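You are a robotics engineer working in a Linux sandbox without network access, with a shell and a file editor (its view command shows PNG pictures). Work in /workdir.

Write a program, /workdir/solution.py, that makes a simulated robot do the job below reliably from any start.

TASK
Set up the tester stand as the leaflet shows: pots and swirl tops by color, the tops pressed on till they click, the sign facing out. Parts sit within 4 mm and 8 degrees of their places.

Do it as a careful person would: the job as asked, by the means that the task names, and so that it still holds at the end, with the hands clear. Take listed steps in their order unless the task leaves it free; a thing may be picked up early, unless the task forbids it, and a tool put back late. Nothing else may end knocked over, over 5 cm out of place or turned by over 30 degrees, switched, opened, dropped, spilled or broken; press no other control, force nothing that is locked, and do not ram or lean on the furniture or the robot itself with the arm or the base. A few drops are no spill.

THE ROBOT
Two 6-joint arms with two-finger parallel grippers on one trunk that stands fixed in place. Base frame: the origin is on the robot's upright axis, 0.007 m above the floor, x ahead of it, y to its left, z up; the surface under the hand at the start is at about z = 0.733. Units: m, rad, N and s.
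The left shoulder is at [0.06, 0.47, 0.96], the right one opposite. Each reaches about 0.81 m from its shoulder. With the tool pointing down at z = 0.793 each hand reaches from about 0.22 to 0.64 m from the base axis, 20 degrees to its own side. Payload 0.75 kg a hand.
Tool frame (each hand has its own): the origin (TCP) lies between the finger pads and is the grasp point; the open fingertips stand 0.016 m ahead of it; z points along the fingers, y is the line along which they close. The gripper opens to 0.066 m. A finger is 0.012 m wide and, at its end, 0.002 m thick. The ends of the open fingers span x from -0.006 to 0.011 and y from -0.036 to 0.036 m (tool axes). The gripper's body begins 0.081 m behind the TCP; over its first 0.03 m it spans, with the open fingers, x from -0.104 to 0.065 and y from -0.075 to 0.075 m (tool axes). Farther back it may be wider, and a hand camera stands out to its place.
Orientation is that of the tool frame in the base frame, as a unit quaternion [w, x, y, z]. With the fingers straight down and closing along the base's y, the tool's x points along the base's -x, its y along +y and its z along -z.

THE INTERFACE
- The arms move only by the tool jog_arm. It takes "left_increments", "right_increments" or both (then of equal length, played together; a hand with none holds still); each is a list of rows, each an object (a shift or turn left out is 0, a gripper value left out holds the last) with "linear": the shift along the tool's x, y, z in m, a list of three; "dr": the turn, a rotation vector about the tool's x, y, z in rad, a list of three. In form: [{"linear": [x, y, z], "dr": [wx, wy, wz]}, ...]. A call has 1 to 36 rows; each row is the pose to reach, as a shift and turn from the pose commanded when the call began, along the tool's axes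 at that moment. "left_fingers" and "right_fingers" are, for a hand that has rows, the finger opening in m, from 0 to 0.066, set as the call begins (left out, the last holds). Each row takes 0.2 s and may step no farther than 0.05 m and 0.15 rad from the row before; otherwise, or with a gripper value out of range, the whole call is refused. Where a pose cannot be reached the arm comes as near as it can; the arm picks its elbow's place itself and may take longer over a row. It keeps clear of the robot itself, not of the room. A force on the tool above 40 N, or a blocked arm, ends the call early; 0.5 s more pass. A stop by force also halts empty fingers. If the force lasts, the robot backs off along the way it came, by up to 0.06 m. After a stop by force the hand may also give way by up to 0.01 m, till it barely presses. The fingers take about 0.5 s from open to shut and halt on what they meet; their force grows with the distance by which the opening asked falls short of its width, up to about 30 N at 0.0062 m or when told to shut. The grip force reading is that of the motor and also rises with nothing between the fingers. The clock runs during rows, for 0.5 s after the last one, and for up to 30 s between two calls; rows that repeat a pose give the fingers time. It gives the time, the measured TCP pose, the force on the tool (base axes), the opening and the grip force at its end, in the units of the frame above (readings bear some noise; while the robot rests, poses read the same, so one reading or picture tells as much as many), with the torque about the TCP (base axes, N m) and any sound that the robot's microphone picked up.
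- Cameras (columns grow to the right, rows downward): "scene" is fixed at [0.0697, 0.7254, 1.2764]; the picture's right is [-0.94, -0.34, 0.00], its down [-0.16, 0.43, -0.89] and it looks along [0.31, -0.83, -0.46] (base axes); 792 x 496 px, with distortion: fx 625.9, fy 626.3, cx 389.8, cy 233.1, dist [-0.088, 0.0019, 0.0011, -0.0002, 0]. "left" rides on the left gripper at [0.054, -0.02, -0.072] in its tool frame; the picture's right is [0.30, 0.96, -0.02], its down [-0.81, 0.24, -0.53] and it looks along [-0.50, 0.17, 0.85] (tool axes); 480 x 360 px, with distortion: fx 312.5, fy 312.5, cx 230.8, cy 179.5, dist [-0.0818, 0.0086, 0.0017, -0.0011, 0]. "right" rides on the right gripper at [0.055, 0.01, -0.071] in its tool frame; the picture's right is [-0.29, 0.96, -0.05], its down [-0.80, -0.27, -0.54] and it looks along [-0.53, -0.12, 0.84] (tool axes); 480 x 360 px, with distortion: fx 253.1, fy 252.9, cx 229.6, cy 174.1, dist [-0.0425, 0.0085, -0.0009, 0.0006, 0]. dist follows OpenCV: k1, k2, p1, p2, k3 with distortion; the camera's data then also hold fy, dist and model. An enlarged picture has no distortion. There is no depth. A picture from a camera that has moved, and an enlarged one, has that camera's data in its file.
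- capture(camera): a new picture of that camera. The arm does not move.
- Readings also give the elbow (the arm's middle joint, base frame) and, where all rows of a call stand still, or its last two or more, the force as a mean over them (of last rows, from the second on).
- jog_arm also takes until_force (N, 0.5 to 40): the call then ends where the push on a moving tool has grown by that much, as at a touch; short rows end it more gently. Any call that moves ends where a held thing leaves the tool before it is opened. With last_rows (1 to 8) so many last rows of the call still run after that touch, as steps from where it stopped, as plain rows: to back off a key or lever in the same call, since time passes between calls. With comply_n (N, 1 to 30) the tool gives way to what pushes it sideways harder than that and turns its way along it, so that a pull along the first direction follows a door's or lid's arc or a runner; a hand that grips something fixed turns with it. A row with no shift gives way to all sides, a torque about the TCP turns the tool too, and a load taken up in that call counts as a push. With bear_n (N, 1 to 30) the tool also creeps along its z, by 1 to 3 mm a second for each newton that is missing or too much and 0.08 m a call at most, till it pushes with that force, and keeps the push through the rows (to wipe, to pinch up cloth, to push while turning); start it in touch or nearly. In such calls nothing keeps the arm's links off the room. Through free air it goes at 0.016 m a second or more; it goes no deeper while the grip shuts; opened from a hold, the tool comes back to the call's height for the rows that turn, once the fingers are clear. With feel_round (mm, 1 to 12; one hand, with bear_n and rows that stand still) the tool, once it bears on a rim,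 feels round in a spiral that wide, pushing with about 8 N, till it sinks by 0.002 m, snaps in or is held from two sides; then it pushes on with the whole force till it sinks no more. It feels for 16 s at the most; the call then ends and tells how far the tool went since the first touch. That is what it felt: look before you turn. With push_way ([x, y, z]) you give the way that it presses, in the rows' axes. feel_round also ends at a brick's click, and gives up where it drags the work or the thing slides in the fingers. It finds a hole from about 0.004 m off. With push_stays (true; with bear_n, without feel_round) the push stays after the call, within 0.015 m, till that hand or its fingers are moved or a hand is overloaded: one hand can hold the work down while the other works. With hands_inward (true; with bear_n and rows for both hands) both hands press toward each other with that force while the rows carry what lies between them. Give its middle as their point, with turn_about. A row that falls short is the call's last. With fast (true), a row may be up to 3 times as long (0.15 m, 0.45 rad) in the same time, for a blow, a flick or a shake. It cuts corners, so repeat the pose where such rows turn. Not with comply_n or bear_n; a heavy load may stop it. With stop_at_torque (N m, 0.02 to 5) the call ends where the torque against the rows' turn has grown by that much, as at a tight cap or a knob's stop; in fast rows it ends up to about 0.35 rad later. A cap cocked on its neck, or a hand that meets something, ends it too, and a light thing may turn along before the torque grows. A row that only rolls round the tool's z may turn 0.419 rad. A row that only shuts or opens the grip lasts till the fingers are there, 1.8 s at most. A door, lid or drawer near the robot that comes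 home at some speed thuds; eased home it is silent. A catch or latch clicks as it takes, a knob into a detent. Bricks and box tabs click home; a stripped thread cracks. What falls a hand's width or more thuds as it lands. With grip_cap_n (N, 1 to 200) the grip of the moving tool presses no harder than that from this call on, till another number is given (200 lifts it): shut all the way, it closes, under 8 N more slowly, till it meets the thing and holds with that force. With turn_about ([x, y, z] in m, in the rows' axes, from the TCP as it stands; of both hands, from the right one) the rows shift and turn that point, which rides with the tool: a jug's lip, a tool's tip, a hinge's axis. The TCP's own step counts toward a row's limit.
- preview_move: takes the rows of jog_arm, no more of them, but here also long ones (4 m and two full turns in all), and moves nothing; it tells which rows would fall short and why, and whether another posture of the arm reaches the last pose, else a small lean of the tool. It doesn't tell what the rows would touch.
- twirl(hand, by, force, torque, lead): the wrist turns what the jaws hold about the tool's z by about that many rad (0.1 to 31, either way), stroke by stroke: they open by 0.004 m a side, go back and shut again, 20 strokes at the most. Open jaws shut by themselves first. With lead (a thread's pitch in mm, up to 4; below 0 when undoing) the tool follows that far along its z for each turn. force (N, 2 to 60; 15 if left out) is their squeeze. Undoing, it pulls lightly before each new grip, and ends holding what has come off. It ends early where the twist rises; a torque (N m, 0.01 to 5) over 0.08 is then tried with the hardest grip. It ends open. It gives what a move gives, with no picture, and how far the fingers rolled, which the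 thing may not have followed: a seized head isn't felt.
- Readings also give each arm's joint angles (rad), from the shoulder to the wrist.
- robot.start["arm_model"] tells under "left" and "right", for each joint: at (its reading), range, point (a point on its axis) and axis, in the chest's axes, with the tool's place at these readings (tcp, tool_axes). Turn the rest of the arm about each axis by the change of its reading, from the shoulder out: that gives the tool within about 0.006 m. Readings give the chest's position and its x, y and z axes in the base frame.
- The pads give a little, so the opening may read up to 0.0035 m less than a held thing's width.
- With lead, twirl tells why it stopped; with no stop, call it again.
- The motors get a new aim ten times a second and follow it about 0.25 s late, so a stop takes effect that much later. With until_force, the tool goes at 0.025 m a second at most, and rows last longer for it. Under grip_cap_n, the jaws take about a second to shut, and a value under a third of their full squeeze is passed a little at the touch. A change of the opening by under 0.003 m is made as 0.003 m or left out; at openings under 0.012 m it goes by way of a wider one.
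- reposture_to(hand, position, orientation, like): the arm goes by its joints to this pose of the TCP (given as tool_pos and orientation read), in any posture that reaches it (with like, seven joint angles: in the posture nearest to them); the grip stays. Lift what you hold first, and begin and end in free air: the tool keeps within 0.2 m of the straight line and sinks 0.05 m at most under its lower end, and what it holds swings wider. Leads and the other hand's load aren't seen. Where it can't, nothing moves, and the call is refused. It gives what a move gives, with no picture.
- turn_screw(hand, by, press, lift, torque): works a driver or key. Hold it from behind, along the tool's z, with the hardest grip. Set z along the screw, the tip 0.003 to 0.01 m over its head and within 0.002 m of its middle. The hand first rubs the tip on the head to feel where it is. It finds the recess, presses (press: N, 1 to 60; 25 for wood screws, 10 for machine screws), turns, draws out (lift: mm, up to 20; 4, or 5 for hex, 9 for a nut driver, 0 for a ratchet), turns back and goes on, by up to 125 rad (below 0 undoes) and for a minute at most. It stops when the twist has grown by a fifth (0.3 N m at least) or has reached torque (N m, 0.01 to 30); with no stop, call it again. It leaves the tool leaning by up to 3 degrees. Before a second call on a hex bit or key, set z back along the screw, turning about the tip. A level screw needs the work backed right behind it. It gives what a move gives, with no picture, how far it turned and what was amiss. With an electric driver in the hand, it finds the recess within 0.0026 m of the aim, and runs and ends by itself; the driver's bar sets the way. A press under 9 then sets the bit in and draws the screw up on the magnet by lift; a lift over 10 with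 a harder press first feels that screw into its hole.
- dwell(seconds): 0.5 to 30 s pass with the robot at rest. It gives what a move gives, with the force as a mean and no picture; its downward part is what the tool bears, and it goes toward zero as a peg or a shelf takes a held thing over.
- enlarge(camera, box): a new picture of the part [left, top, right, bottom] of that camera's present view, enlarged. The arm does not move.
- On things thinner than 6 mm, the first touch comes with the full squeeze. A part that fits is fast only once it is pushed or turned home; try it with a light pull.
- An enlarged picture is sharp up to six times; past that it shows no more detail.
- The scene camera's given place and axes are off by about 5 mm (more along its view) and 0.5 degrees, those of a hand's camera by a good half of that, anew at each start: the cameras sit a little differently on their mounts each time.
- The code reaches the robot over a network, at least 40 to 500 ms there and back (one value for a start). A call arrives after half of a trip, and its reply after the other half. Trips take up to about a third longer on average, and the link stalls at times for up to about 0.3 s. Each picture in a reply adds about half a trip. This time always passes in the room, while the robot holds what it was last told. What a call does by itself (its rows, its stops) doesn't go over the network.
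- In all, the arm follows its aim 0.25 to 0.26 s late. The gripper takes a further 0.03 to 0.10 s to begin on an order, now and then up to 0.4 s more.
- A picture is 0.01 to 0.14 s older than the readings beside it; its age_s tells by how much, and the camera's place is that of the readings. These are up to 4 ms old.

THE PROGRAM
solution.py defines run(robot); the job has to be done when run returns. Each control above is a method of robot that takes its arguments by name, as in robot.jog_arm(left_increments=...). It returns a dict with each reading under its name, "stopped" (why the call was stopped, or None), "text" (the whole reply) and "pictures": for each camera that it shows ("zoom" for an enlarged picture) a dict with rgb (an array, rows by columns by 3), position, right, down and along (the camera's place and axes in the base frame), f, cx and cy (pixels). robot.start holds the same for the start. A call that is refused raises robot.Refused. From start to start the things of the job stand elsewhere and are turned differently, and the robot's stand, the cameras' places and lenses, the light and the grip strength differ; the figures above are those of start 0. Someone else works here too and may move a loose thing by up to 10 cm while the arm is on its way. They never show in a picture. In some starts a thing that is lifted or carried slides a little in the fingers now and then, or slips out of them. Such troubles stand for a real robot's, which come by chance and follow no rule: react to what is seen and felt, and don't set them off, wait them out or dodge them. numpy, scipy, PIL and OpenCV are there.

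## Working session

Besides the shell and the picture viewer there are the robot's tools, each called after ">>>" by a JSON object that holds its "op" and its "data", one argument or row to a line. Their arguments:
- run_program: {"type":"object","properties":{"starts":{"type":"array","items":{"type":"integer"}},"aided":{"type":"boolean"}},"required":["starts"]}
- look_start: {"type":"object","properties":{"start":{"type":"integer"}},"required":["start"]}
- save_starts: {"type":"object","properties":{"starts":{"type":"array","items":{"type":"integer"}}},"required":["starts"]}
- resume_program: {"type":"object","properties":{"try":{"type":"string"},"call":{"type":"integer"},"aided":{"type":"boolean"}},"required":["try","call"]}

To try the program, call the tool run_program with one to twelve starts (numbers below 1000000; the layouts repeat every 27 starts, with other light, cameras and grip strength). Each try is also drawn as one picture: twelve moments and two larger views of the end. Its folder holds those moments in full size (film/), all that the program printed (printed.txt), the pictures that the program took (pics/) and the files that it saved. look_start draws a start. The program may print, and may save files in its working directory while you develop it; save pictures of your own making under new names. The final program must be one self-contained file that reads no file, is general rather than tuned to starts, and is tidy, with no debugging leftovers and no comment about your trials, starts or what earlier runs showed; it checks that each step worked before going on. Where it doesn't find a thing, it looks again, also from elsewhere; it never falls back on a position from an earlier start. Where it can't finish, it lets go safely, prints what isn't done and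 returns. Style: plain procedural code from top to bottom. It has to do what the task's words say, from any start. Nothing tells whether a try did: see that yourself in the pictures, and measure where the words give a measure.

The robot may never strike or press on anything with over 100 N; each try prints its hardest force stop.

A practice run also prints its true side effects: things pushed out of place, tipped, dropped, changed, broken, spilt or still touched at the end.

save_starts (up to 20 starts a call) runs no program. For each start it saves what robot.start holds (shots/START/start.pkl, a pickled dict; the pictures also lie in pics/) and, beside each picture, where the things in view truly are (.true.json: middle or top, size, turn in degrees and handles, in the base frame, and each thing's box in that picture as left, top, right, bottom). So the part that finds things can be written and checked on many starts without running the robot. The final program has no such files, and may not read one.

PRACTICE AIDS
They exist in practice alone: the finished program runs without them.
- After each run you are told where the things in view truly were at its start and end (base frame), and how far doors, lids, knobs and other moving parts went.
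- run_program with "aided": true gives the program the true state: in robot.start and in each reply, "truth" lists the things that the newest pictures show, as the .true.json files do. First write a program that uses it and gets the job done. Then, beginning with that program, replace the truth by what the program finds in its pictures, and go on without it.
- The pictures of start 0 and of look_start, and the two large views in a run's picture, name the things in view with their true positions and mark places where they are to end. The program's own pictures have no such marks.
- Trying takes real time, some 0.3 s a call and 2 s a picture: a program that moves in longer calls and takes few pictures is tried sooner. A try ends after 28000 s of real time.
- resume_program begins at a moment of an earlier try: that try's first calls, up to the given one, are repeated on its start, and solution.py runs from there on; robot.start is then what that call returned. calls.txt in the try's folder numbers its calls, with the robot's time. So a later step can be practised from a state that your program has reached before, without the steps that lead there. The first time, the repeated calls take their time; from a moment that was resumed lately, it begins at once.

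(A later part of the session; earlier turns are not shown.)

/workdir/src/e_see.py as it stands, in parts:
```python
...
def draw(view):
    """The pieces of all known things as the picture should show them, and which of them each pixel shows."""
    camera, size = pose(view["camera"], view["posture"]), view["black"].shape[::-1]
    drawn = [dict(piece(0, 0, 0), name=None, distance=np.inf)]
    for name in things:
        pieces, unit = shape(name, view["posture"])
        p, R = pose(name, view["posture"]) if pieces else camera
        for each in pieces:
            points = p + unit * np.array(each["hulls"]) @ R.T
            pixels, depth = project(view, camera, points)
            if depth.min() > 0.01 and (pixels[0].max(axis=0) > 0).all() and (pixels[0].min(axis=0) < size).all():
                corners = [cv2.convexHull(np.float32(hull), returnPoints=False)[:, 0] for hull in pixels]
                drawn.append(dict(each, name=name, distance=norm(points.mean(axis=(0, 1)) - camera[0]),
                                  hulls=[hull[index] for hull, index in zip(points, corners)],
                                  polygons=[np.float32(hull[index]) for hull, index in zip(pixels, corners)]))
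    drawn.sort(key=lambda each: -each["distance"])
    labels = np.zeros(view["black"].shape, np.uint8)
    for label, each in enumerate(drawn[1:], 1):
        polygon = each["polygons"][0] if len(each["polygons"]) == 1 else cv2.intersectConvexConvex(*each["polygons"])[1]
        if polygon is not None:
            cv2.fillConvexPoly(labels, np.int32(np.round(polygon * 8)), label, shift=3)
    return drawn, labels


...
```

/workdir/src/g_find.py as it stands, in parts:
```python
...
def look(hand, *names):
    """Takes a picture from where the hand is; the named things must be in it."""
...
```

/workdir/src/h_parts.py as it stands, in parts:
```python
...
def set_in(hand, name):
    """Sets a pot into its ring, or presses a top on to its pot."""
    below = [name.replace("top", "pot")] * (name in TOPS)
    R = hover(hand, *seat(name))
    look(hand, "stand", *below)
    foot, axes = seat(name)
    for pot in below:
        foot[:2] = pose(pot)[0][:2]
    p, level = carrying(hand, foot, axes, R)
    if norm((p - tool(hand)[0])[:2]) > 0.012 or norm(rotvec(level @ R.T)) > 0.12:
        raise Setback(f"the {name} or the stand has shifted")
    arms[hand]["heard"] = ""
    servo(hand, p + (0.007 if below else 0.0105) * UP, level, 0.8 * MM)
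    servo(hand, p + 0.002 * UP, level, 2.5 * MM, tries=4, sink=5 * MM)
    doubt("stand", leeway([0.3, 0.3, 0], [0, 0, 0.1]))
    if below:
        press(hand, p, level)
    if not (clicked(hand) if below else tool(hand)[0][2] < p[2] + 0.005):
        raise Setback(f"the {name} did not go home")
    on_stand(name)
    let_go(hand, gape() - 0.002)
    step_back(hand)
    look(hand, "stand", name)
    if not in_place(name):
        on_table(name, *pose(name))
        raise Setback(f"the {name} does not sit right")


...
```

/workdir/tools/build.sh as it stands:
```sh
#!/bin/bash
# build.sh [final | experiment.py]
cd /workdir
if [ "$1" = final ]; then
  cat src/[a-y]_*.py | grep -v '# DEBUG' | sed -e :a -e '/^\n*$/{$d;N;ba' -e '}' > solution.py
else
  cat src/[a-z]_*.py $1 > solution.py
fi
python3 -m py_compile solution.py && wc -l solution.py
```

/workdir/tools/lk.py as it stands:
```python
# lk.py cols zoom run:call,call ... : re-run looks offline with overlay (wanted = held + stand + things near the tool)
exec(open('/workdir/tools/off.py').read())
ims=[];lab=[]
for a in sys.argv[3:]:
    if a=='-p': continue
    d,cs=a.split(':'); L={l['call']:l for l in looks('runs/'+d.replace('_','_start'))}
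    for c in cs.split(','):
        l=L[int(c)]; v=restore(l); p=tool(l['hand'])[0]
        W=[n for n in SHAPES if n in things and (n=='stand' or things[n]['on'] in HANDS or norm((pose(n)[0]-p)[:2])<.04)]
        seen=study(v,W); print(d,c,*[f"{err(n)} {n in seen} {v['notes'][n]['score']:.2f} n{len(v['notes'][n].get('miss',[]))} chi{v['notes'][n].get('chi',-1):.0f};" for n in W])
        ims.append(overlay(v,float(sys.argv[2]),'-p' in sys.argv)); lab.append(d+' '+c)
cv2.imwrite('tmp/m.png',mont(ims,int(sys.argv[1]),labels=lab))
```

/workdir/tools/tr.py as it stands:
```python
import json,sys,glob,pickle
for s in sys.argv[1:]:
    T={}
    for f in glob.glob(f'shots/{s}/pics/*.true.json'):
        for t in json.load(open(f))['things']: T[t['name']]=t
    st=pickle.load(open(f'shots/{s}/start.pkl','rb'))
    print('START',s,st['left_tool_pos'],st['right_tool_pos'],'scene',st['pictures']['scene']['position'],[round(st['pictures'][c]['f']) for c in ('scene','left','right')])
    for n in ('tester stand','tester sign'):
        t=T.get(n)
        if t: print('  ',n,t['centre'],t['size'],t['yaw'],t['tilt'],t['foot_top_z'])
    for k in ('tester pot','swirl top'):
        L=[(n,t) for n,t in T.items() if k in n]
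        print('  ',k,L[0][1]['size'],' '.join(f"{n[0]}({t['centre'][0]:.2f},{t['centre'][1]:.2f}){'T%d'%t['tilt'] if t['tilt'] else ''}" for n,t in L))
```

```bash
cd /workdir && for s in 0 4 6; do echo == $s; tail -12 runs/010_start$s/out.txt | cut -c1-260; done; ls runs/010_start0 | head -30
```

```text
== 0
[226 #190] servo ok 4 [-0.3  0.   0.4] turn [-0.2  0.1  0. ] F [-3.   3.8 -0.9]
[230 #194] servo FAILED 4 [0.1 0.8 1.5] turn [-0.2 -0.1  0.1] F [ 3.8 -6.5 -1.2]
[236 #198] look stand err[-1.3, -1.4, -0.4] tilt 0.0/0 yaw-0.2 True 0.94 chi1; blue pot err[-1.5, -1.4, 0.4] tilt 0.4/0 True 0.94 chi1;
[236 #198] plan red top ('right', np.float64(0.6283185307179586)) 1 [0.412 0.137 0.777] [1.154 0.941] 6.095301813450273
[246 #201] look red top err[-2.0, -2.3, -0.2] tilt 0.0/0 True 0.94 chi0;
[251 #206] servo ok 5 [-1.4 -0.5  0.1] turn [0.2 0.2 0.1] F [ 5.   2.7 -2.8]
[251 #207] look red top err[-2.1, -2.3, -0.2] tilt 0.0/0 True 0.93 chi0;
[258 #213] servo ok 6 [ 0.6 -0.2  0.3] turn [ 0.  -0.  -0.1] F [-1.9 -0.1  0.1]
[261 #216] look red top err[-1.9, -1.8, -1.0] tilt 1.1/1 True 0.93 chi2;
[265 #218] look stand err[-1.3, -1.3, -0.4] tilt 0.0/0 yaw-0.2 True 0.96 chi1; red pot err[-0.1, -1.7, 0.3] tilt 0.3/0 False 0.97 chi-1; red top err[-0.6, -0.6, -0.8] tilt 1.8/1 True 0.94 chi1;
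[265 #218] SETBACK red top the red pot is not where it was
[268 #220] plan red top ('right', np.float64(0.6283185307179586)) 1 [0.412 0.137 0.777] [0.    0.943] 4.943185684917232
== 4
[294 #204] look red top err[3.8, 4.1, -0.6] tilt 1.1/1 True 0.91 chi1;
[297 #207] servo ok 3 [-0.8  0.8  1.3] turn [ 0.2 -0.1  0.1] F [ 1.4  2.3 -0.8]
[303 #211] look red top err[4.1, 3.8, 0.0] tilt 0.0/0 True 0.89 chi0;
[303 #211] plan red top ('left', np.float64(0.17453292519943295)) 1 [0.516 0.111 0.793] [0.031 0.038] 4.069540541673539
[312 #214] look red top err[4.3, 4.0, 0.0] tilt 0.0/0 True 0.90 chi1;
[316 #217] servo ok 3 [ 1.5 -0.9  4.9] turn [-0.5 -0.5 -0. ] F [ 2.8 -5.3 -2. ]
[316 #218] look red top err[4.3, 4.0, 0.0] tilt 0.0/0 True 0.90 chi1;
[322 #223] servo ok 5 [ 0.  -0.3  1. ] turn [-0.3 -0.   0.3] F [-0.2 -0.3 -1.9]
[326 #226] look red top err[3.7, 4.7, -0.4] tilt 1.1/2 True 0.90 chi2;
[329 #228] look stand err[4.5, 6.1, -0.1] tilt 0.0/0 yaw0.9 True 0.80 chi1; red pot err[3.1, 6.3, -0.2] tilt 0.0/0 False 0.97 chi-1; red top err[2.8, 5.9, -1.0] tilt 0.6/2 True 0.90 chi2;
[329 #228] SETBACK red top the red pot is not where it was
[332 #230] plan red top ('left', np.float64(0.17453292519943295)) 1 [0.516 0.111 0.793] [0.    0.039] 4.038599748734458
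== 6
[306 #201] EVENT left {'heard': 'snap'}
[306 #201] press 6 [-0.2  0.7 -1.4] [-2.2  1.9 15. ]
[313 #205] look stand err[-0.7, -0.2, -1.8] tilt 0.0/0 yaw-0.1 True 0.94 chi3; red top err[-1.1, -0.3, -1.4] tilt 0.1/0 True 0.93 chi2;
[313 #205] plan orange top ('right', np.float64(0.3490658503988659)) 1 [ 0.489 -0.063  0.792] [0.125 0.145] 4.269346946333965
[323 #208] look orange top err[-0.9, 0.1, -1.1] tilt 0.0/0 True 0.93 chi3;
[326 #210] servo ok 2 [ 1.9 -0.   2.5] turn [ 0.  -0.5  0. ] F [-2.6 -0.9 -0.5]
[326 #211] look orange top err[-1.0, 0.2, -1.1] tilt 0.0/0 True 0.93 chi2;
[334 #217] servo ok 6 [-0.1 -0.   0.6] turn [ 0.1 -0.3  0.2] F [-1.  -0.7 -0.9]
[338 #220] look orange top err[-1.5, 0.3, -2.5] tilt 1.8/1 True 0.94 chi4;
[342 #222] look stand err[-0.7, -0.0, -1.7] tilt 0.0/0 yaw-0.1 True 0.96 chi3; orange pot err[-0.7, 0.1, -2.0] tilt 0.0/0 False 0.96 chi-1; orange top err[-1.6, 0.3, -2.1] tilt 1.0/1 True 0.93 chi3;
[342 #222] SETBACK orange top the orange pot is not where it was
[346 #224] plan orange top ('right', np.float64(0.3490658503988659)) 1 [ 0.489 -0.063  0.793] [0.    0.145] 4.144811232614504
calls.txt
film
film.png
looks.pkl
moves.txt
out.txt
pics
printed.txt
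solution.py
```

View /workdir/start0/pics/000_scene.png

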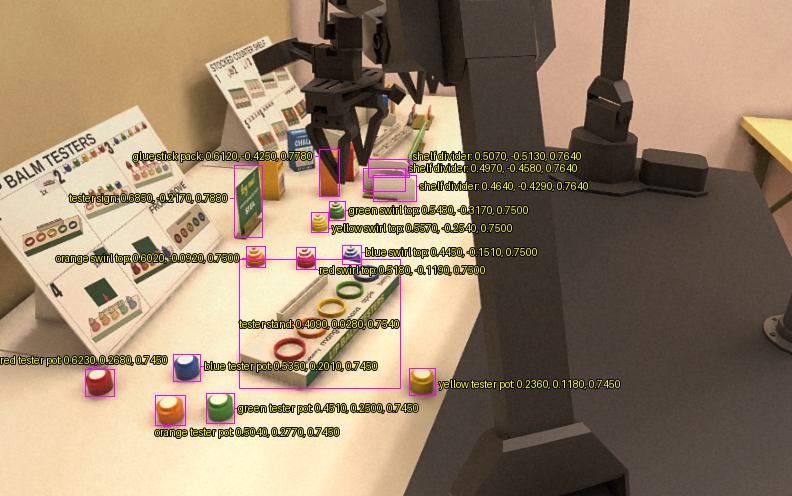

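```bash
cd /workdir && python3 tools/lk.py 2 1.6 010_0:218 010_4:228 010_6:222,205 && python3 tools/tr.py 0 1 2 3 4 5 6 7 8 9 10 11 12 13 | grep -E "START|stand|sign" | cut -c1-150 | grep -v START
```

```text
010_0 218 stand err[-1.3, -1.3, -0.4] tilt 0.0/0 yaw-0.2 True 0.96 n70 chi1; red pot err[-0.1, -1.7, 0.3] tilt 0.3/0 False 0.97 n0 chi-1; red top err[-0.6, -0.6, -0.8] tilt 1.9/1 True 0.94 n51 chi1;
010_4 228 stand err[4.5, 6.0, -0.1] tilt 0.0/0 yaw0.9 True 0.80 n63 chi1; red pot err[3.1, 6.3, -0.2] tilt 0.0/0 False 0.97 n0 chi-1; red top err[2.8, 5.9, -0.9] tilt 0.8/2 True 0.90 n31 chi2;
010_6 222 stand err[-0.7, -0.0, -1.7] tilt 0.0/0 yaw-0.1 True 0.96 n73 chi3; orange pot err[-0.7, 0.1, -2.0] tilt 0.0/0 False 0.96 n0 chi-1; orange top err[-1.3, 0.4, -1.8] tilt 1.4/1 True 0.93 n43 chi5;
010_6 205 stand err[-0.7, -0.2, -1.8] tilt 0.0/0 yaw-0.1 True 0.94 n17 chi3; red pot err[-0.3, -0.5, -2.3] tilt 0.5/0 False 0.97 n0 chi-1; red top err[-1.1, -0.3, -1.4] tilt 0.1/0 True 0.93 n69 chi2;
   tester stand [0.409, 0.028, 0.754] [0.285, 0.104, 0.042] -96.0 0 [0.733, 0.775]
   tester sign [0.685, -0.217, 0.788] [0.114, 0.003, 0.1] -80.0 0 [0.739, 0.838]
   tester stand [0.489, 0.054, 0.763] [0.296, 0.109, 0.043] -111.0 0 [0.741, 0.785]
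   tester sign [0.673, -0.24, 0.799] [0.118, 0.003, 0.104] -92.0 0 [0.747, 0.851]
   tester stand [0.486, 0.054, 0.77] [0.305, 0.112, 0.045] -161.0 0 [0.748, 0.793]
   tester sign [0.69, -0.189, 0.807] [0.122, 0.003, 0.107] -80.0 0 [0.754, 0.861]
   tester stand [0.491, -0.059, 0.758] [0.319, 0.117, 0.047] 17.0 0 [0.734, 0.781]
   tester sign [0.706, -0.296, 0.797] [0.128, 0.003, 0.112] -92.0 1 [0.741, 0.852]
   tester stand [0.533, -0.005, 0.77] [0.29, 0.106, 0.043] -84.0 0 [0.749, 0.791]
   tester sign [0.681, -0.236, 0.805] [0.116, 0.003, 0.102] -72.0 0 [0.754, 0.856]
   tester stand [0.425, -0.028, 0.752] [0.287, 0.105, 0.042] 5.0 0 [0.731, 0.773]
   tester sign [0.685, -0.34, 0.787] [0.115, 0.003, 0.101] -90.0 1 [0.737, 0.837]
   tester stand [0.429, -0.045, 0.768] [0.324, 0.119, 0.048] 156.0 0 [0.744, 0.791]
   tester sign [0.685, -0.317, 0.807] [0.13, 0.003, 0.114] -86.0 1 [0.75, 0.864]
   tester stand [0.507, -0.071, 0.769] [0.297, 0.109, 0.044] 7.0 0 [0.747, 0.79]
   tester sign [0.739, -0.336, 0.805] [0.119, 0.003, 0.104] -82.0 0 [0.753, 0.857]
   tester stand [0.542, 0.015, 0.766] [0.299, 0.11, 0.044] -2.0 0 [0.744, 0.788]
   tester sign [0.665, -0.245, 0.803] [0.119, 0.003, 0.105] -97.0 0 [0.75, 0.855]
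   tester stand [0.461, 0.071, 0.771] [0.31, 0.114, 0.045] 33.0 0 [0.748, 0.794]
   tester sign [0.641, -0.265, 0.809] [0.124, 0.003, 0.108] -90.0 0 [0.755, 0.863]
   tester stand [0.423, -0.075, 0.764] [0.297, 0.109, 0.044] -16.0 0 [0.742, 0.786]
   tester sign [0.597, -0.451, 0.8] [0.119, 0.003, 0.104] -102.0 0 [0.748, 0.852]
   tester stand [0.465, 0.084, 0.758] [0.322, 0.118, 0.047] 136.0 0 [0.734, 0.782]
   tester sign [0.671, -0.273, 0.797] [0.129, 0.003, 0.113] -97.0 0 [0.741, 0.854]
   tester stand [0.447, 0.029, 0.754] [0.3, 0.11, 0.044] 35.0 0 [0.732, 0.776]
   tester sign [0.73, -0.256, 0.79] [0.12, 0.003, 0.105] -75.0 1 [0.738, 0.843]
   tester stand [0.458, -0.106, 0.771] [0.308, 0.113, 0.045] 174.0 0 [0.749, 0.794]
   tester sign [0.627, -0.368, 0.809] [0.123, 0.003, 0.108] -95.0 0 [0.755, 0.863]
```

View /workdir/tmp/m.png

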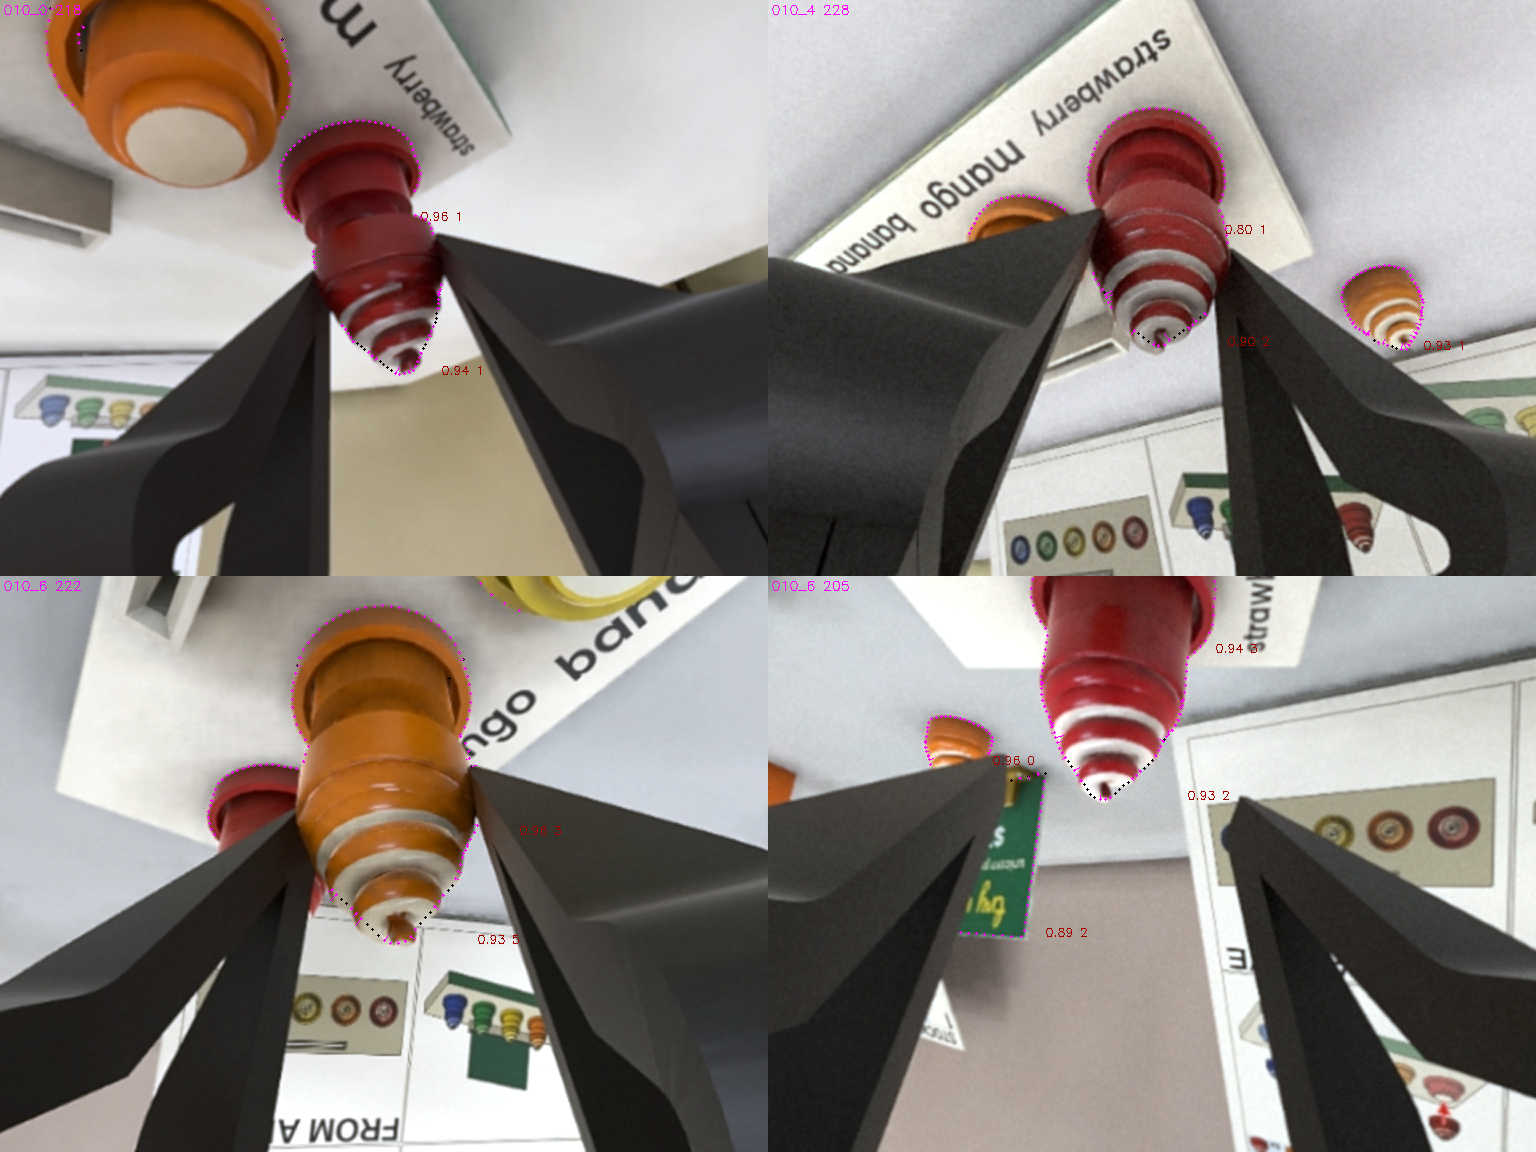

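```bash
cd /workdir && python3 - <<'E'
import re
p='src/e_see.py'; s=open(p).read()
old=s[s.index("        polygon = each[\"polygons\"][0] if len"):s.index("    return drawn, labels")]
new='''        masks = [cv2.fillConvexPoly(0 * labels, np.int32(np.round(polygon * 8)), label, shift=3) for polygon in each["polygons"]]
        labels = np.maximum(labels, masks[0] & masks[-1])
'''
open(p,'w').write(s.replace(old,new))
p='src/h_parts.py'; s=open(p).read()
s=s.replace('''look(hand, "stand", *below)''','''look(hand, "stand")''')
open(p,'w').write(s)
E
tools/build.sh; time python3 tools/lk.py 2 1.6 010_0:218
```

```text
1251 solution.py
010_0 218 stand err[-1.3, -1.3, -0.4] tilt 0.0/0 yaw-0.2 True 0.96 n70 chi1; red pot err[-0.1, -1.7, 0.3] tilt 0.3/0 False 0.97 n0 chi-1; red top err[-0.6, -0.6, -0.8] tilt 1.9/1 True 0.94 n51 chi1;
real	0m0.681s
user	0m0.851s
sys	0m0.101s
```

>>> {"op": "run_program", "data": {
  "starts": [0,4,11,7],
  "aided": true
}}

```text
start 0: the program ran to its end; ended at 443 s after 353 calls; force stops 0; side effects: none; picture: runs/011_start0/film.png
truly, at the start (base frame, m): tester stand middle [0.409, 0.028, 0.754], turned -96.0 degrees; red tester pot middle [0.623, 0.268, 0.745], turned 57.0 degrees; orange tester pot middle [0.504, 0.277, 0.745], turned 157.0 degrees; yellow tester pot middle [0.236, 0.118, 0.745], turned 159.0 degrees; green tester pot middle [0.451, 0.25, 0.745], turned -105.0 degrees; blue tester pot middle [0.535, 0.201, 0.745], turned -68.0 degrees; tester sign middle [0.685, -0.217, 0.788], turned -80.0 degrees; red swirl top middle [0.518, -0.119, 0.75], turned -99.0 degrees; orange swirl top middle [0.602, -0.092, 0.75], turned 158.0 degrees; yellow swirl top middle [0.557, -0.254, 0.75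], turned -119.0 degrees; green swirl top middle [0.548, -0.317, 0.75], turned 118.0 degrees; blue swirl top middle [0.445, -0.151, 0.75], turned -28.0 degrees; shelf divider middle [0.464, -0.429, 0.764], turned -85.0 degrees; shelf divider middle [0.497, -0.458, 0.764], turned -77.0 degrees; glue stick pack middle [0.612, -0.425, 0.778], turned -68.0 degrees; shelf divider middle [0.507, -0.513, 0.764], turned -81.0 degrees
truly, at the end (base frame, m): tester stand middle [0.409, 0.028, 0.754], turned -96.0 degrees; red tester pot middle [0.413, 0.138, 0.769], turned 28.0 degrees; orange tester pot middle [0.407, 0.083, 0.769], turned 144.0 degrees; yellow tester pot middle [0.401, 0.029, 0.769], turned 176.0 degrees; green tester pot middle [0.396, -0.026, 0.769], turned -134.0 degrees; blue tester pot middle [0.39, -0.081, 0.769], turned -100.0 degrees; tester sign middle [0.685, -0.217, 0.788], turned -80.0 degrees; red swirl top middle [0.413, 0.138, 0.794], turned -145.0 degrees; orange swirl top middle [0.407, 0.083, 0.794], turned -172.0 degrees; yellow swirl top middle [0.401, 0.029, 0.794], turned -58.0 degrees; green swirl top middle [0.396, -0.026, 0.794], turned 163.0 degrees; blue swirl top middle [0.39, -0.081, 0.794], turned -58.0 degrees; shelf divider middle [0.464, -0.429, 0.764], turned -85.0 degrees; shelf divider middle [0.497, -0.458, 0.764], turned -77.0 degrees; shelf divider middle [0.507, -0.513, 0.764], turned -81.0 degrees; glue stick pack middle [0.612, -0.425, 0.778], turned -68.0 degrees
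blue top: the stand is not where it was
blue top: the stand is not where it was

start 4: the program ran to its end; ended at 582 s after 408 calls; force stops 0; side effects: none; picture: runs/011_start4/film.png
truly, at the start (base frame, m): tester stand middle [0.533, -0.005, 0.77], turned -84.0 degrees; red tester pot middle [0.382, -0.276, 0.761], turned 53.0 degrees; orange tester pot middle [0.491, 0.231, 0.761], turned -104.0 degrees; yellow tester pot middle [0.371, -0.165, 0.761], turned 83.0 degrees; green tester pot middle [0.424, 0.113, 0.761], turned -129.0 degrees; blue tester pot middle [0.521, -0.295, 0.761], turned -90.0 degrees; tester sign middle [0.681, -0.236, 0.805], turned -72.0 degrees; red swirl top middle [0.497, -0.213, 0.766], turned -59.0 degrees; orange swirl top middle [0.629, 0.166, 0.766], turned 66.0 degrees; yellow swirl top middle [0.616, 0.27, 0.766], turned 101.0 degrees; green swirl top middle [0.565, -0.35, 0.766], turned 20.0 degrees; blue swirl top middle [0.413, 0.185, 0.766], turned -73.0 degrees; shelf divider middle [0.445, -0.457, 0.779], turned -91.0 degrees; glue stick pack middle [0.546, -0.43, 0.793], turned -78.0 degrees; shelf divider middle [0.444, -0.499, 0.779], turned -91.0 degrees; crayon box middle [0.667, -0.406, 0.795], turned -81.0 degrees
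truly, at the end (base frame, m): tester stand middle [0.533, -0.006, 0.77], turned -84.0 degrees; red tester pot middle [0.513, 0.106, 0.786], turned 113.0 degrees; orange tester pot middle [0.519, 0.05, 0.786], turned -104.0 degrees; yellow tester pot middle [0.526, -0.006, 0.786], turned -3.0 degrees; green tester pot middle [0.532, -0.063, 0.786], turned -113.0 degrees; blue tester pot middle [0.538, -0.118, 0.786], turned -75.0 degrees; tester sign middle [0.681, -0.236, 0.805], turned -72.0 degrees; red swirl top middle [0.513, 0.106, 0.811], turned -15.0 degrees; orange swirl top middle [0.519, 0.05, 0.811], turned 37.0 degrees; yellow swirl top middle [0.526, -0.006, 0.811], turned 26.0 degrees; green swirl top middle [0.532, -0.063, 0.811], turned 125.0 degrees; blue swirl top middle [0.538, -0.118, 0.811], turned -103.0 degrees; shelf divider middle [0.445, -0.457, 0.779], turned -91.0 degrees; shelf divider middle [0.444, -0.499, 0.779], turned -91.0 degrees; shelf divider middle [0.443, -0.541, 0.779], turned -91.0 degrees; glue stick pack middle [0.546, -0.43, 0.793], turned -78.0 degrees
yellow top: the yellow top is not where it was

start 11: the program ran to its end; ended at 581 s after 369 calls; force stops 0; side effects: none; picture: runs/011_start11/film.png
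truly, at the start (base frame, m): tester stand middle [0.465, 0.084, 0.758], turned 136.0 degrees; red tester pot middle [0.554, -0.308, 0.748], turned 21.0 degrees; orange tester pot middle [0.446, -0.135, 0.748], turned 0.0 degrees; yellow tester pot middle [0.627, 0.338, 0.748], turned -78.0 degrees; green tester pot middle [0.544, 0.23, 0.748], turned -60.0 degrees; blue tester pot middle [0.521, 0.354, 0.748], turned 39.0 degrees; tester sign middle [0.671, -0.273, 0.797], turned -97.0 degrees; red swirl top middle [0.538, -0.189, 0.754], turned 100.0 degrees; orange swirl top middle [0.304, -0.156, 0.754], turned 95.0 degrees; yellow swirl top middle [0.56, 0.302, 0.754], turned -106.0 degrees; green swirl top middle [0.602, -0.229, 0.754], turned -146.0 degrees; blue swirl top middle [0.708, 0.41, 0.754], turned -88.0 degrees; shelf divider middle [0.427, -0.444, 0.766], turned -97.0 degrees
truly, at the end (base frame, m): tester stand middle [0.465, 0.084, 0.758], turned 136.0 degrees; red tester pot middle [0.562, 0.005, 0.776], turned 144.0 degrees; orange tester pot middle [0.516, 0.047, 0.776], turned 108.0 degrees; yellow tester pot middle [0.47, 0.091, 0.776], turned -108.0 degrees; green tester pot middle [0.426, 0.133, 0.776], turned -74.0 degrees; blue tester pot middle [0.38, 0.176, 0.776], turned 5.0 degrees; tester sign middle [0.671, -0.273, 0.797], turned -97.0 degrees; red swirl top middle [0.562, 0.005, 0.803], turned -155.0 degrees; orange swirl top middle [0.516, 0.047, 0.803], turned 125.0 degrees; yellow swirl top middle [0.47, 0.091, 0.803], turned -136.0 degrees; green swirl top middle [0.426, 0.133, 0.803], turned -72.0 degrees; blue swirl top middle [0.38, 0.176, 0.803], turned -164.0 degrees; shelf divider middle [0.427, -0.444, 0.766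], turned -97.0 degrees; shelf divider middle [0.421, -0.487, 0.766], turned -97.0 degrees; shelf divider middle [0.415, -0.53, 0.766], turned -97.0 degrees; glue stick pack middle [0.548, -0.449, 0.781], turned -95.0 degrees
red top: the red top is not where it was
blue top: the blue top did not go home

start 7: the program ran to its end; ended at 534 s after 355 calls; force stops 0; side effects: none; picture: runs/011_start7/film.png
truly, at the start (base frame, m): tester stand middle [0.507, -0.071, 0.769], turned 7.0 degrees; red tester pot middle [0.572, 0.084, 0.759], turned -123.0 degrees; orange tester pot middle [0.353, 0.175, 0.759], turned 134.0 degrees; yellow tester pot middle [0.64, 0.326, 0.759], turned 115.0 degrees; green tester pot middle [0.445, -0.293, 0.759], turned 50.0 degrees; blue tester pot middle [0.489, -0.409, 0.759], turned -96.0 degrees; tester sign middle [0.739, -0.336, 0.805], turned -82.0 degrees; red swirl top middle [0.347, 0.062, 0.765], turned 83.0 degrees; orange swirl top middle [0.657, -0.24, 0.765], turned -162.0 degrees; yellow swirl top middle [0.556, -0.211, 0.765], turned 49.0 degrees; green swirl top middle [0.5, -0.279, 0.765], turned 74.0 degrees; blue swirl top middle [0.438, 0.02, 0.765], turned 11.0 degrees; glue stick pack middle [0.623, -0.51, 0.793], turned -83.0 degrees
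truly, at the end (base frame, m): tester stand middle [0.507, -0.071, 0.769], turned 7.0 degrees; red tester pot middle [0.394, -0.094, 0.785], turned -153.0 degrees; orange tester pot middle [0.452, -0.087, 0.785], turned 88.0 degrees; yellow tester pot middle [0.508, -0.08, 0.785], turned 56.0 degrees; green tester pot middle [0.565, -0.072, 0.785], turned 108.0 degrees; blue tester pot middle [0.622, -0.064, 0.785], turned 19.0 degrees; tester sign middle [0.739, -0.336, 0.805], turned -82.0 degrees; red swirl top middle [0.394, -0.094, 0.81], turned 69.0 degrees; orange swirl top middle [0.452, -0.087, 0.81], turned -147.0 degrees; yellow swirl top middle [0.508, -0.08, 0.81], turned 38.0 degrees; green swirl top middle [0.565, -0.072, 0.81], turned 104.0 degrees; blue swirl top middle [0.622, -0.064, 0.81], turned 41.0 degrees; shelf divider middle [0.551, -0.571, 0.776], turned -82.0 degrees; shelf divider middle [0.556, -0.61, 0.776], turned -82.0 degrees; glue stick pack middle [0.623, -0.51, 0.793], turned -83.0 degrees; shelf divider middle [0.568, -0.659, 0.776], turned -83.0 degrees
yellow top: the yellow top is not where it was
```

```bash
cd /workdir; for s in 0 4 11 7; do echo == $s; grep -B3 -A4 SETBACK runs/011_start$s/out.txt | cut -c1-230; done; grep -h -A1 snap runs/011_start*/out.txt | grep press | cut -c1-100
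```

```text
== 0
[377 #312] servo ok 2 [-0.2  0.3 -0.6] turn [ 0.2 -0.1  0. ] F [ 0.  -0.6 -0.7]
[380 #315] look blue top err[-1.7, -1.6, -1.0] tilt 1.6/2 True 0.93 chi1;
[383 #317] look stand err[-1.3, -1.4, -0.6] tilt 0.0/0 yaw-0.1 False 0.23 chi-1; blue top err[-1.6, -1.7, -0.7] tilt 1.1/2 True 0.93 chi3;
[383 #317] SETBACK blue top the stand is not where it was
[397 #324] guesses stand [(1.0, [0.41, 0.02], 1), (1.0, [0.41, 0.02], 1), (1.0, [0.41, 0.02], 1), (0.8, [0.41, 0.03], 1)]
[397 #324] found stand err[-0.9, -1.6, -0.6] tilt 0.0/0 yaw-0.3
[397 #324] plan blue top ('right', np.float64(0.0)) 1 [ 0.388 -0.082  0.776] [0.    0.001] 4.000750138888616
[402 #326] look stand err[-0.9, -1.6, -0.6] tilt 0.0/0 yaw-0.3 False 0.21 chi-1; blue top err[-1.4, -1.0, -0.9] tilt 1.1/3 True 0.93 chi1;
[402 #326] SETBACK blue top the stand is not where it was
[415 #333] guesses stand [(1.0, [0.41, 0.02], 1), (1.0, [0.41, 0.02], 1), (1.0, [0.41, 0.02], 1), (0.8, [0.41, 0.03], 1)]
[415 #333] found stand err[-1.5, -1.6, -0.6] tilt 0.0/0 yaw-0.3
[415 #333] plan blue top ('right', np.float64(0.0)) 1 [ 0.388 -0.082  0.776] [0.    0.001] 4.000763095158565
[419 #335] look stand err[-1.3, -1.5, -0.6] tilt 0.0/0 yaw-0.2 True 0.94 chi3; blue top err[-1.3, -1.2, -0.5] tilt 1.1/3 True 0.93 chi0;
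== 4
[383 #271] look stand err[4.6, 7.1, 0.1] tilt 0.0/0 yaw0.9 True 0.91 chi0; orange top err[3.6, 5.6, -0.2] tilt 0.1/0 True 0.93 chi1;
[383 #271] plan yellow top ('left', np.float64(0.4886921905584123)) 1 [0.53  0.    0.794] [0.391 1.137] 5.528067792500206
[388 #273] look yellow top err[-26.0, -70.8, 0.3] tilt 0.0/0 False -0.01 chi-1;
[388 #273] SETBACK yellow top the yellow top is not where it was
[398 #279] guesses yellow top [(0.72, [0.78, 0.02], 0), (0.66, [0.73, 0.22], 0), (0.92, [0.64, 0.35], 1), (0.62, [0.74, 0.25], 0), (0.94, [0.64, 0.36], 1)]
[398 #279] found yellow top err[0.1, 7.2, 0.3] tilt 0.0/0
[398 #279] plan yellow top ('left', np.float64(0.4886921905584123)) 1 [0.53  0.    0.794] [0.345 1.137] 5.481635638544304
[402 #281] look yellow top err[-0.2, 7.2, 0.3] tilt 0.0/0 True 0.95 chi2;
== 11
[275 #173] look stand err[-8.6, 3.3, -1.9] tilt 0.0/0 yaw0.7 True 0.95 chi0; blue pot err[-9.7, 2.9, -2.1] tilt 0.1/0 True 0.94 chi1;
[275 #173] plan red top ('right', np.float64(0.6283185307179586)) 1 [0.553 0.008 0.782] [1.149 0.529] 5.677806373003449
[283 #176] look red top err[48.7, 0.7, -2.2] tilt 0.0/0 False 0.04 chi-1;
[283 #176] SETBACK red top the red top is not where it was
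[295 #182] guesses red top [(0.8, [0.48, -0.18], 1), (0.77, [0.48, -0.18], 1)]
[295 #182] found red top err[-6.3, 2.6, -2.2] tilt 0.0/0
[295 #182] plan red top ('right', np.float64(0.6283185307179586)) 1 [0.553 0.008 0.782] [1.176 0.531] 5.706723913467467
[302 #184] look red top err[-6.4, 2.9, -2.4] tilt 0.0/0 True 0.91 chi8;
--
[554 #352] press 24 [ 0.7 -1.7  3.7] [ 1.4  0.3 25.3]
[554 #353] press 27 [ 0.8 -1.4  3.3] [ 0.1 -2.1 28.4]
[556 #354] press 30 [ 0.6 -1.2  3.1] [ 1.9 -1.5 32.5]
[556 #354] SETBACK blue top the blue top did not go home
[560 #356] plan blue top ('left', np.float64(0.3490658503988659)) 1 [0.372 0.179 0.782] [0.    0.385] 4.384961315385327
[562 #358] look stand err[-8.4, 3.2, -2.1] tilt 0.0/0 yaw0.7 True 0.88 chi0; blue top err[-9.4, 3.0, -2.7] tilt 1.8/3 True 0.87 chi2;
[565 #360] servo ok 2 [ 0.2 -0.8  0.9] turn [-1.1 -0.3  0. ] F [ 1.  0. -1.]
[566 #361] servo ok 1 [ 1.1 -1.2  0.5] turn [-1.1 -0.1 -0.3] F [ 1.4 -0.4  2.4]
== 7
[394 #260] look stand err[1.8, 0.2, -0.3] tilt 0.0/0 yaw0.1 True 0.93 chi0; orange top err[0.8, 0.9, 0.5] tilt 0.0/0 True 0.92 chi1;
[394 #260] plan yellow top ('right', np.float64(0.17453292519943295)) 1 [ 0.51  -0.079  0.793] [0.031 0.209] 4.240143726575656
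[398 #262] look yellow top err[-53.3, -44.6, -0.2] tilt 0.0/0 False 0.33 chi-1;
[398 #262] SETBACK yellow top the yellow top is not where it was
[408 #268] guesses yellow top [(0.93, [0.61, -0.17], 1), (0.7, [0.49, -0.02], 0), (0.6, [0.78, 0.02], 0), (0.0, [0.54, -0.01], 1), (0.93, [0.61, -0.17], 1), (0.62, [0.54, -0.05], 0)]
[408 #268] found yellow top err[0.9, -0.2, -0.2] tilt 0.0/0
[408 #268] plan yellow top ('right', np.float64(0.3490658503988659)) 1 [ 0.51  -0.078  0.793] [0.197 0.199] 4.396469262853647
[412 #270] look yellow top err[0.8, -0.0, -0.2] tilt 0.0/0 True 0.94 chi1;
[257 #207] press 9 [-0.7 -0.9 -1.6] [ 2.9  5.8 12.9]
[289 #234] press 12 [-0.3 -1.1 -1.8] [ 0.2  1.2 18.3]
[331 #272] press 6 [-0.9 -1.  -1.6] [ 1.3  1.3 10.4]
[362 #299] press 6 [-0.3 -0.6 -1.3] [-0.6 -2.  15.5]
[431 #347] press 12 [-0.1 -0.1 -1.4] [ 1.5 -0.3 21.6]
[339 #210] press 15 [-1.  -0.3 -1.7] [ 4.6  3.1 19.1]
[400 #249] press 12 [-1.  -0.2 -2.3] [ 4.7 -4.  16.7]
[447 #282] press 9 [-1.  -0.1 -1.6] [ 1.5  0.6 17.1]
[496 #313] press 18 [-1.2 -1.3 -1. ] [ 3.3  6.5 20.8]
[570 #364] press 12 [-0.7  0.6 -1.3] [ 0.8 -1.  18. ]
[338 #236] press 9 [-0.6  0.8 -1.7] [ 2.  -0.9 18.2]
[376 #267] press 9 [-0.6  1.3 -1.9] [ 4.2 -1.4 13. ]
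[443 #313] press 9 [-0.5  1.8 -1.2] [ 2.6 -5.9 16.1]
[492 #347] press 6 [-0.7 -0.6 -1.5] [ 1.1  1.3 13.9]
[572 #403] press 6 [ 0.  -0.1 -0.6] [-0.6 -0.5 15.2]
[346 #226] press 9 [-1.  -1.3 -0.9] [ 3.1  0.3 16.1]
[388 #256] press 15 [ 0.  -0.8 -0.8] [ 0.4  0.7 21.2]
[441 #293] press 9 [-1.3 -0.5 -1.5] [ 1.5 -0.9 16.3]
[480 #321] press 6 [-0.4 -0.5 -1.3] [ 3.3  2.  14.2]
[522 #350] press 6 [-0.7 -1.1 -1.4] [ 5.8  3.1 11.6]
```

```bash
cd /workdir && sed -n '/#336\]/,$p' runs/011_start11/out.txt | cut -c1-200; grep -n -A22 "plan blue top" runs/011_start11/out.txt | cut -c1-200 | head -24; python3 tools/lk.py 3 1.2 011_0:317,326,335 011_11:358 -p; grep -c . runs/011_start11/moves.txt
```

```text
127:[503 #317] plan blue top ('left', np.float64(0.3490658503988659)) 1 [0.372 0.179 0.782] [0.405 0.385] 4.790283686747864
128-[514 #320] look blue top err[-10.7, 5.2, -2.5] tilt 0.0/0 True 0.91 chi0;
129-[518 #323] servo ok 3 [1.  0.6 4.1] turn [ 0.1 -0.   0.1] F [ 5.6 -1.6 -2.7]
130-[518 #324] look blue top err[-10.5, 5.3, -2.4] tilt 0.0/0 True 0.91 chi2;
131-[524 #328] servo ok 4 [0.3 0.2 0.2] turn [ 0. -0. -0.] F [-3.4 -0.4 -0.4]
132-[527 #331] look blue top err[-10.4, 5.2, -2.6] tilt 2.9/2 True 0.91 chi3;
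133-[532 #333] look stand err[-8.3, 3.2, -2.1] tilt 0.0/0 yaw0.7 True 0.88 chi1; blue top err[-9.4, 2.4, -2.1] tilt 0.9/1 True 0.87 chi1;
134-[541 #341] servo ok 8 [0.3 0.4 1.4] turn [-0.3  0.   0.3] F [ 1.2 -2.  -1.2]
135-[546 #345] servo FAILED 4 [-1.2  1.4 -2.3] turn [ 0.2  0.3 -0.2] F [-0.2  0.  10.9]
136-[547 #346] press 6 [ 0.8 -1.3  4.2] [ 2.4 -1.1 16.4]
137-[548 #347] press 9 [ 1.  -1.3  4. ] [ 0.3 -2.9 17.1]
138-[550 #348] press 12 [ 0.9 -1.2  4. ] [ 0.7 -1.  20.7]
139-[550 #349] press 15 [ 0.9 -1.3  3.9] [ 0.5 -0.3 22. ]
140-[552 #350] press 18 [ 0.9 -1.6  3.8] [ 0.  -0.6 24.4]
141-[552 #351] press 21 [ 0.7 -1.6  3.8] [ 1.2 -1.6 24. ]
142-[554 #352] press 24 [ 0.7 -1.7  3.7] [ 1.4  0.3 25.3]
143-[554 #353] press 27 [ 0.8 -1.4  3.3] [ 0.1 -2.1 28.4]
144-[556 #354] press 30 [ 0.6 -1.2  3.1] [ 1.9 -1.5 32.5]
145-[556 #354] SETBACK blue top the blue top did not go home
146:[560 #356] plan blue top ('left', np.float64(0.3490658503988659)) 1 [0.372 0.179 0.782] [0.    0.385] 4.384961315385327
147-[562 #358] look stand err[-8.4, 3.2, -2.1] tilt 0.0/0 yaw0.7 True 0.88 chi0; blue top err[-9.4, 3.0, -2.7] tilt 1.8/3 True 0.87 chi2;
148-[565 #360] servo ok 2 [ 0.2 -0.8  0.9] turn [-1.1 -0.3  0. ] F [ 1.  0. -1.]
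149-[566 #361] servo ok 1 [ 1.1 -1.2  0.5] turn [-1.1 -0.1 -0.3] F [ 1.4 -0.4  2.4]
150-[568 #362] press 6 [-0.7  1.1 -0. ] [ 1.1 -1.9 12.2]
011_0 317 stand err[-1.3, -1.4, -0.6] tilt 0.0/0 yaw-0.1 False 0.23 n0 chi-1; blue pot err[-1.5, -1.1, 0.1] tilt 0.3/0 False 0.97 n0 chi-1; blue top err[-1.7, -1.9, -0.8] tilt 1.2/2 True 0.93 n35 chi4;
011_0 326 stand err[-0.9, -1.6, -0.6] tilt 0.0/0 yaw-0.3 False 0.21 n0 chi-1; blue pot err[-1.4, -1.2, 0.1] tilt 0.3/0 False 0.97 n0 chi-1; blue top err[-1.5, -1.0, -0.9] tilt 1.2/3 True 0.93 n32 chi1;
011_0 335 stand err[-1.3, -1.5, -0.6] tilt 0.0/0 yaw-0.2 True 0.94 n44 chi3; blue pot err[-1.7, -1.2, 0.1] tilt 0.3/0 False 0.97 n0 chi-1; blue top err[-1.3, -1.2, -0.5] tilt 1.2/3 True 0.93 n21 chi0;
011_11 358 stand err[-8.5, 3.5, -2.1] tilt 0.0/0 yaw0.7 True 0.88 n43 chi0; blue pot err[-9.4, 2.3, -2.8] tilt 0.5/0 True 0.95 n18 chi7; blue top err[-9.4, 3.2, -2.8] tilt 1.9/3 True 0.87 n20 chi6;
303
```

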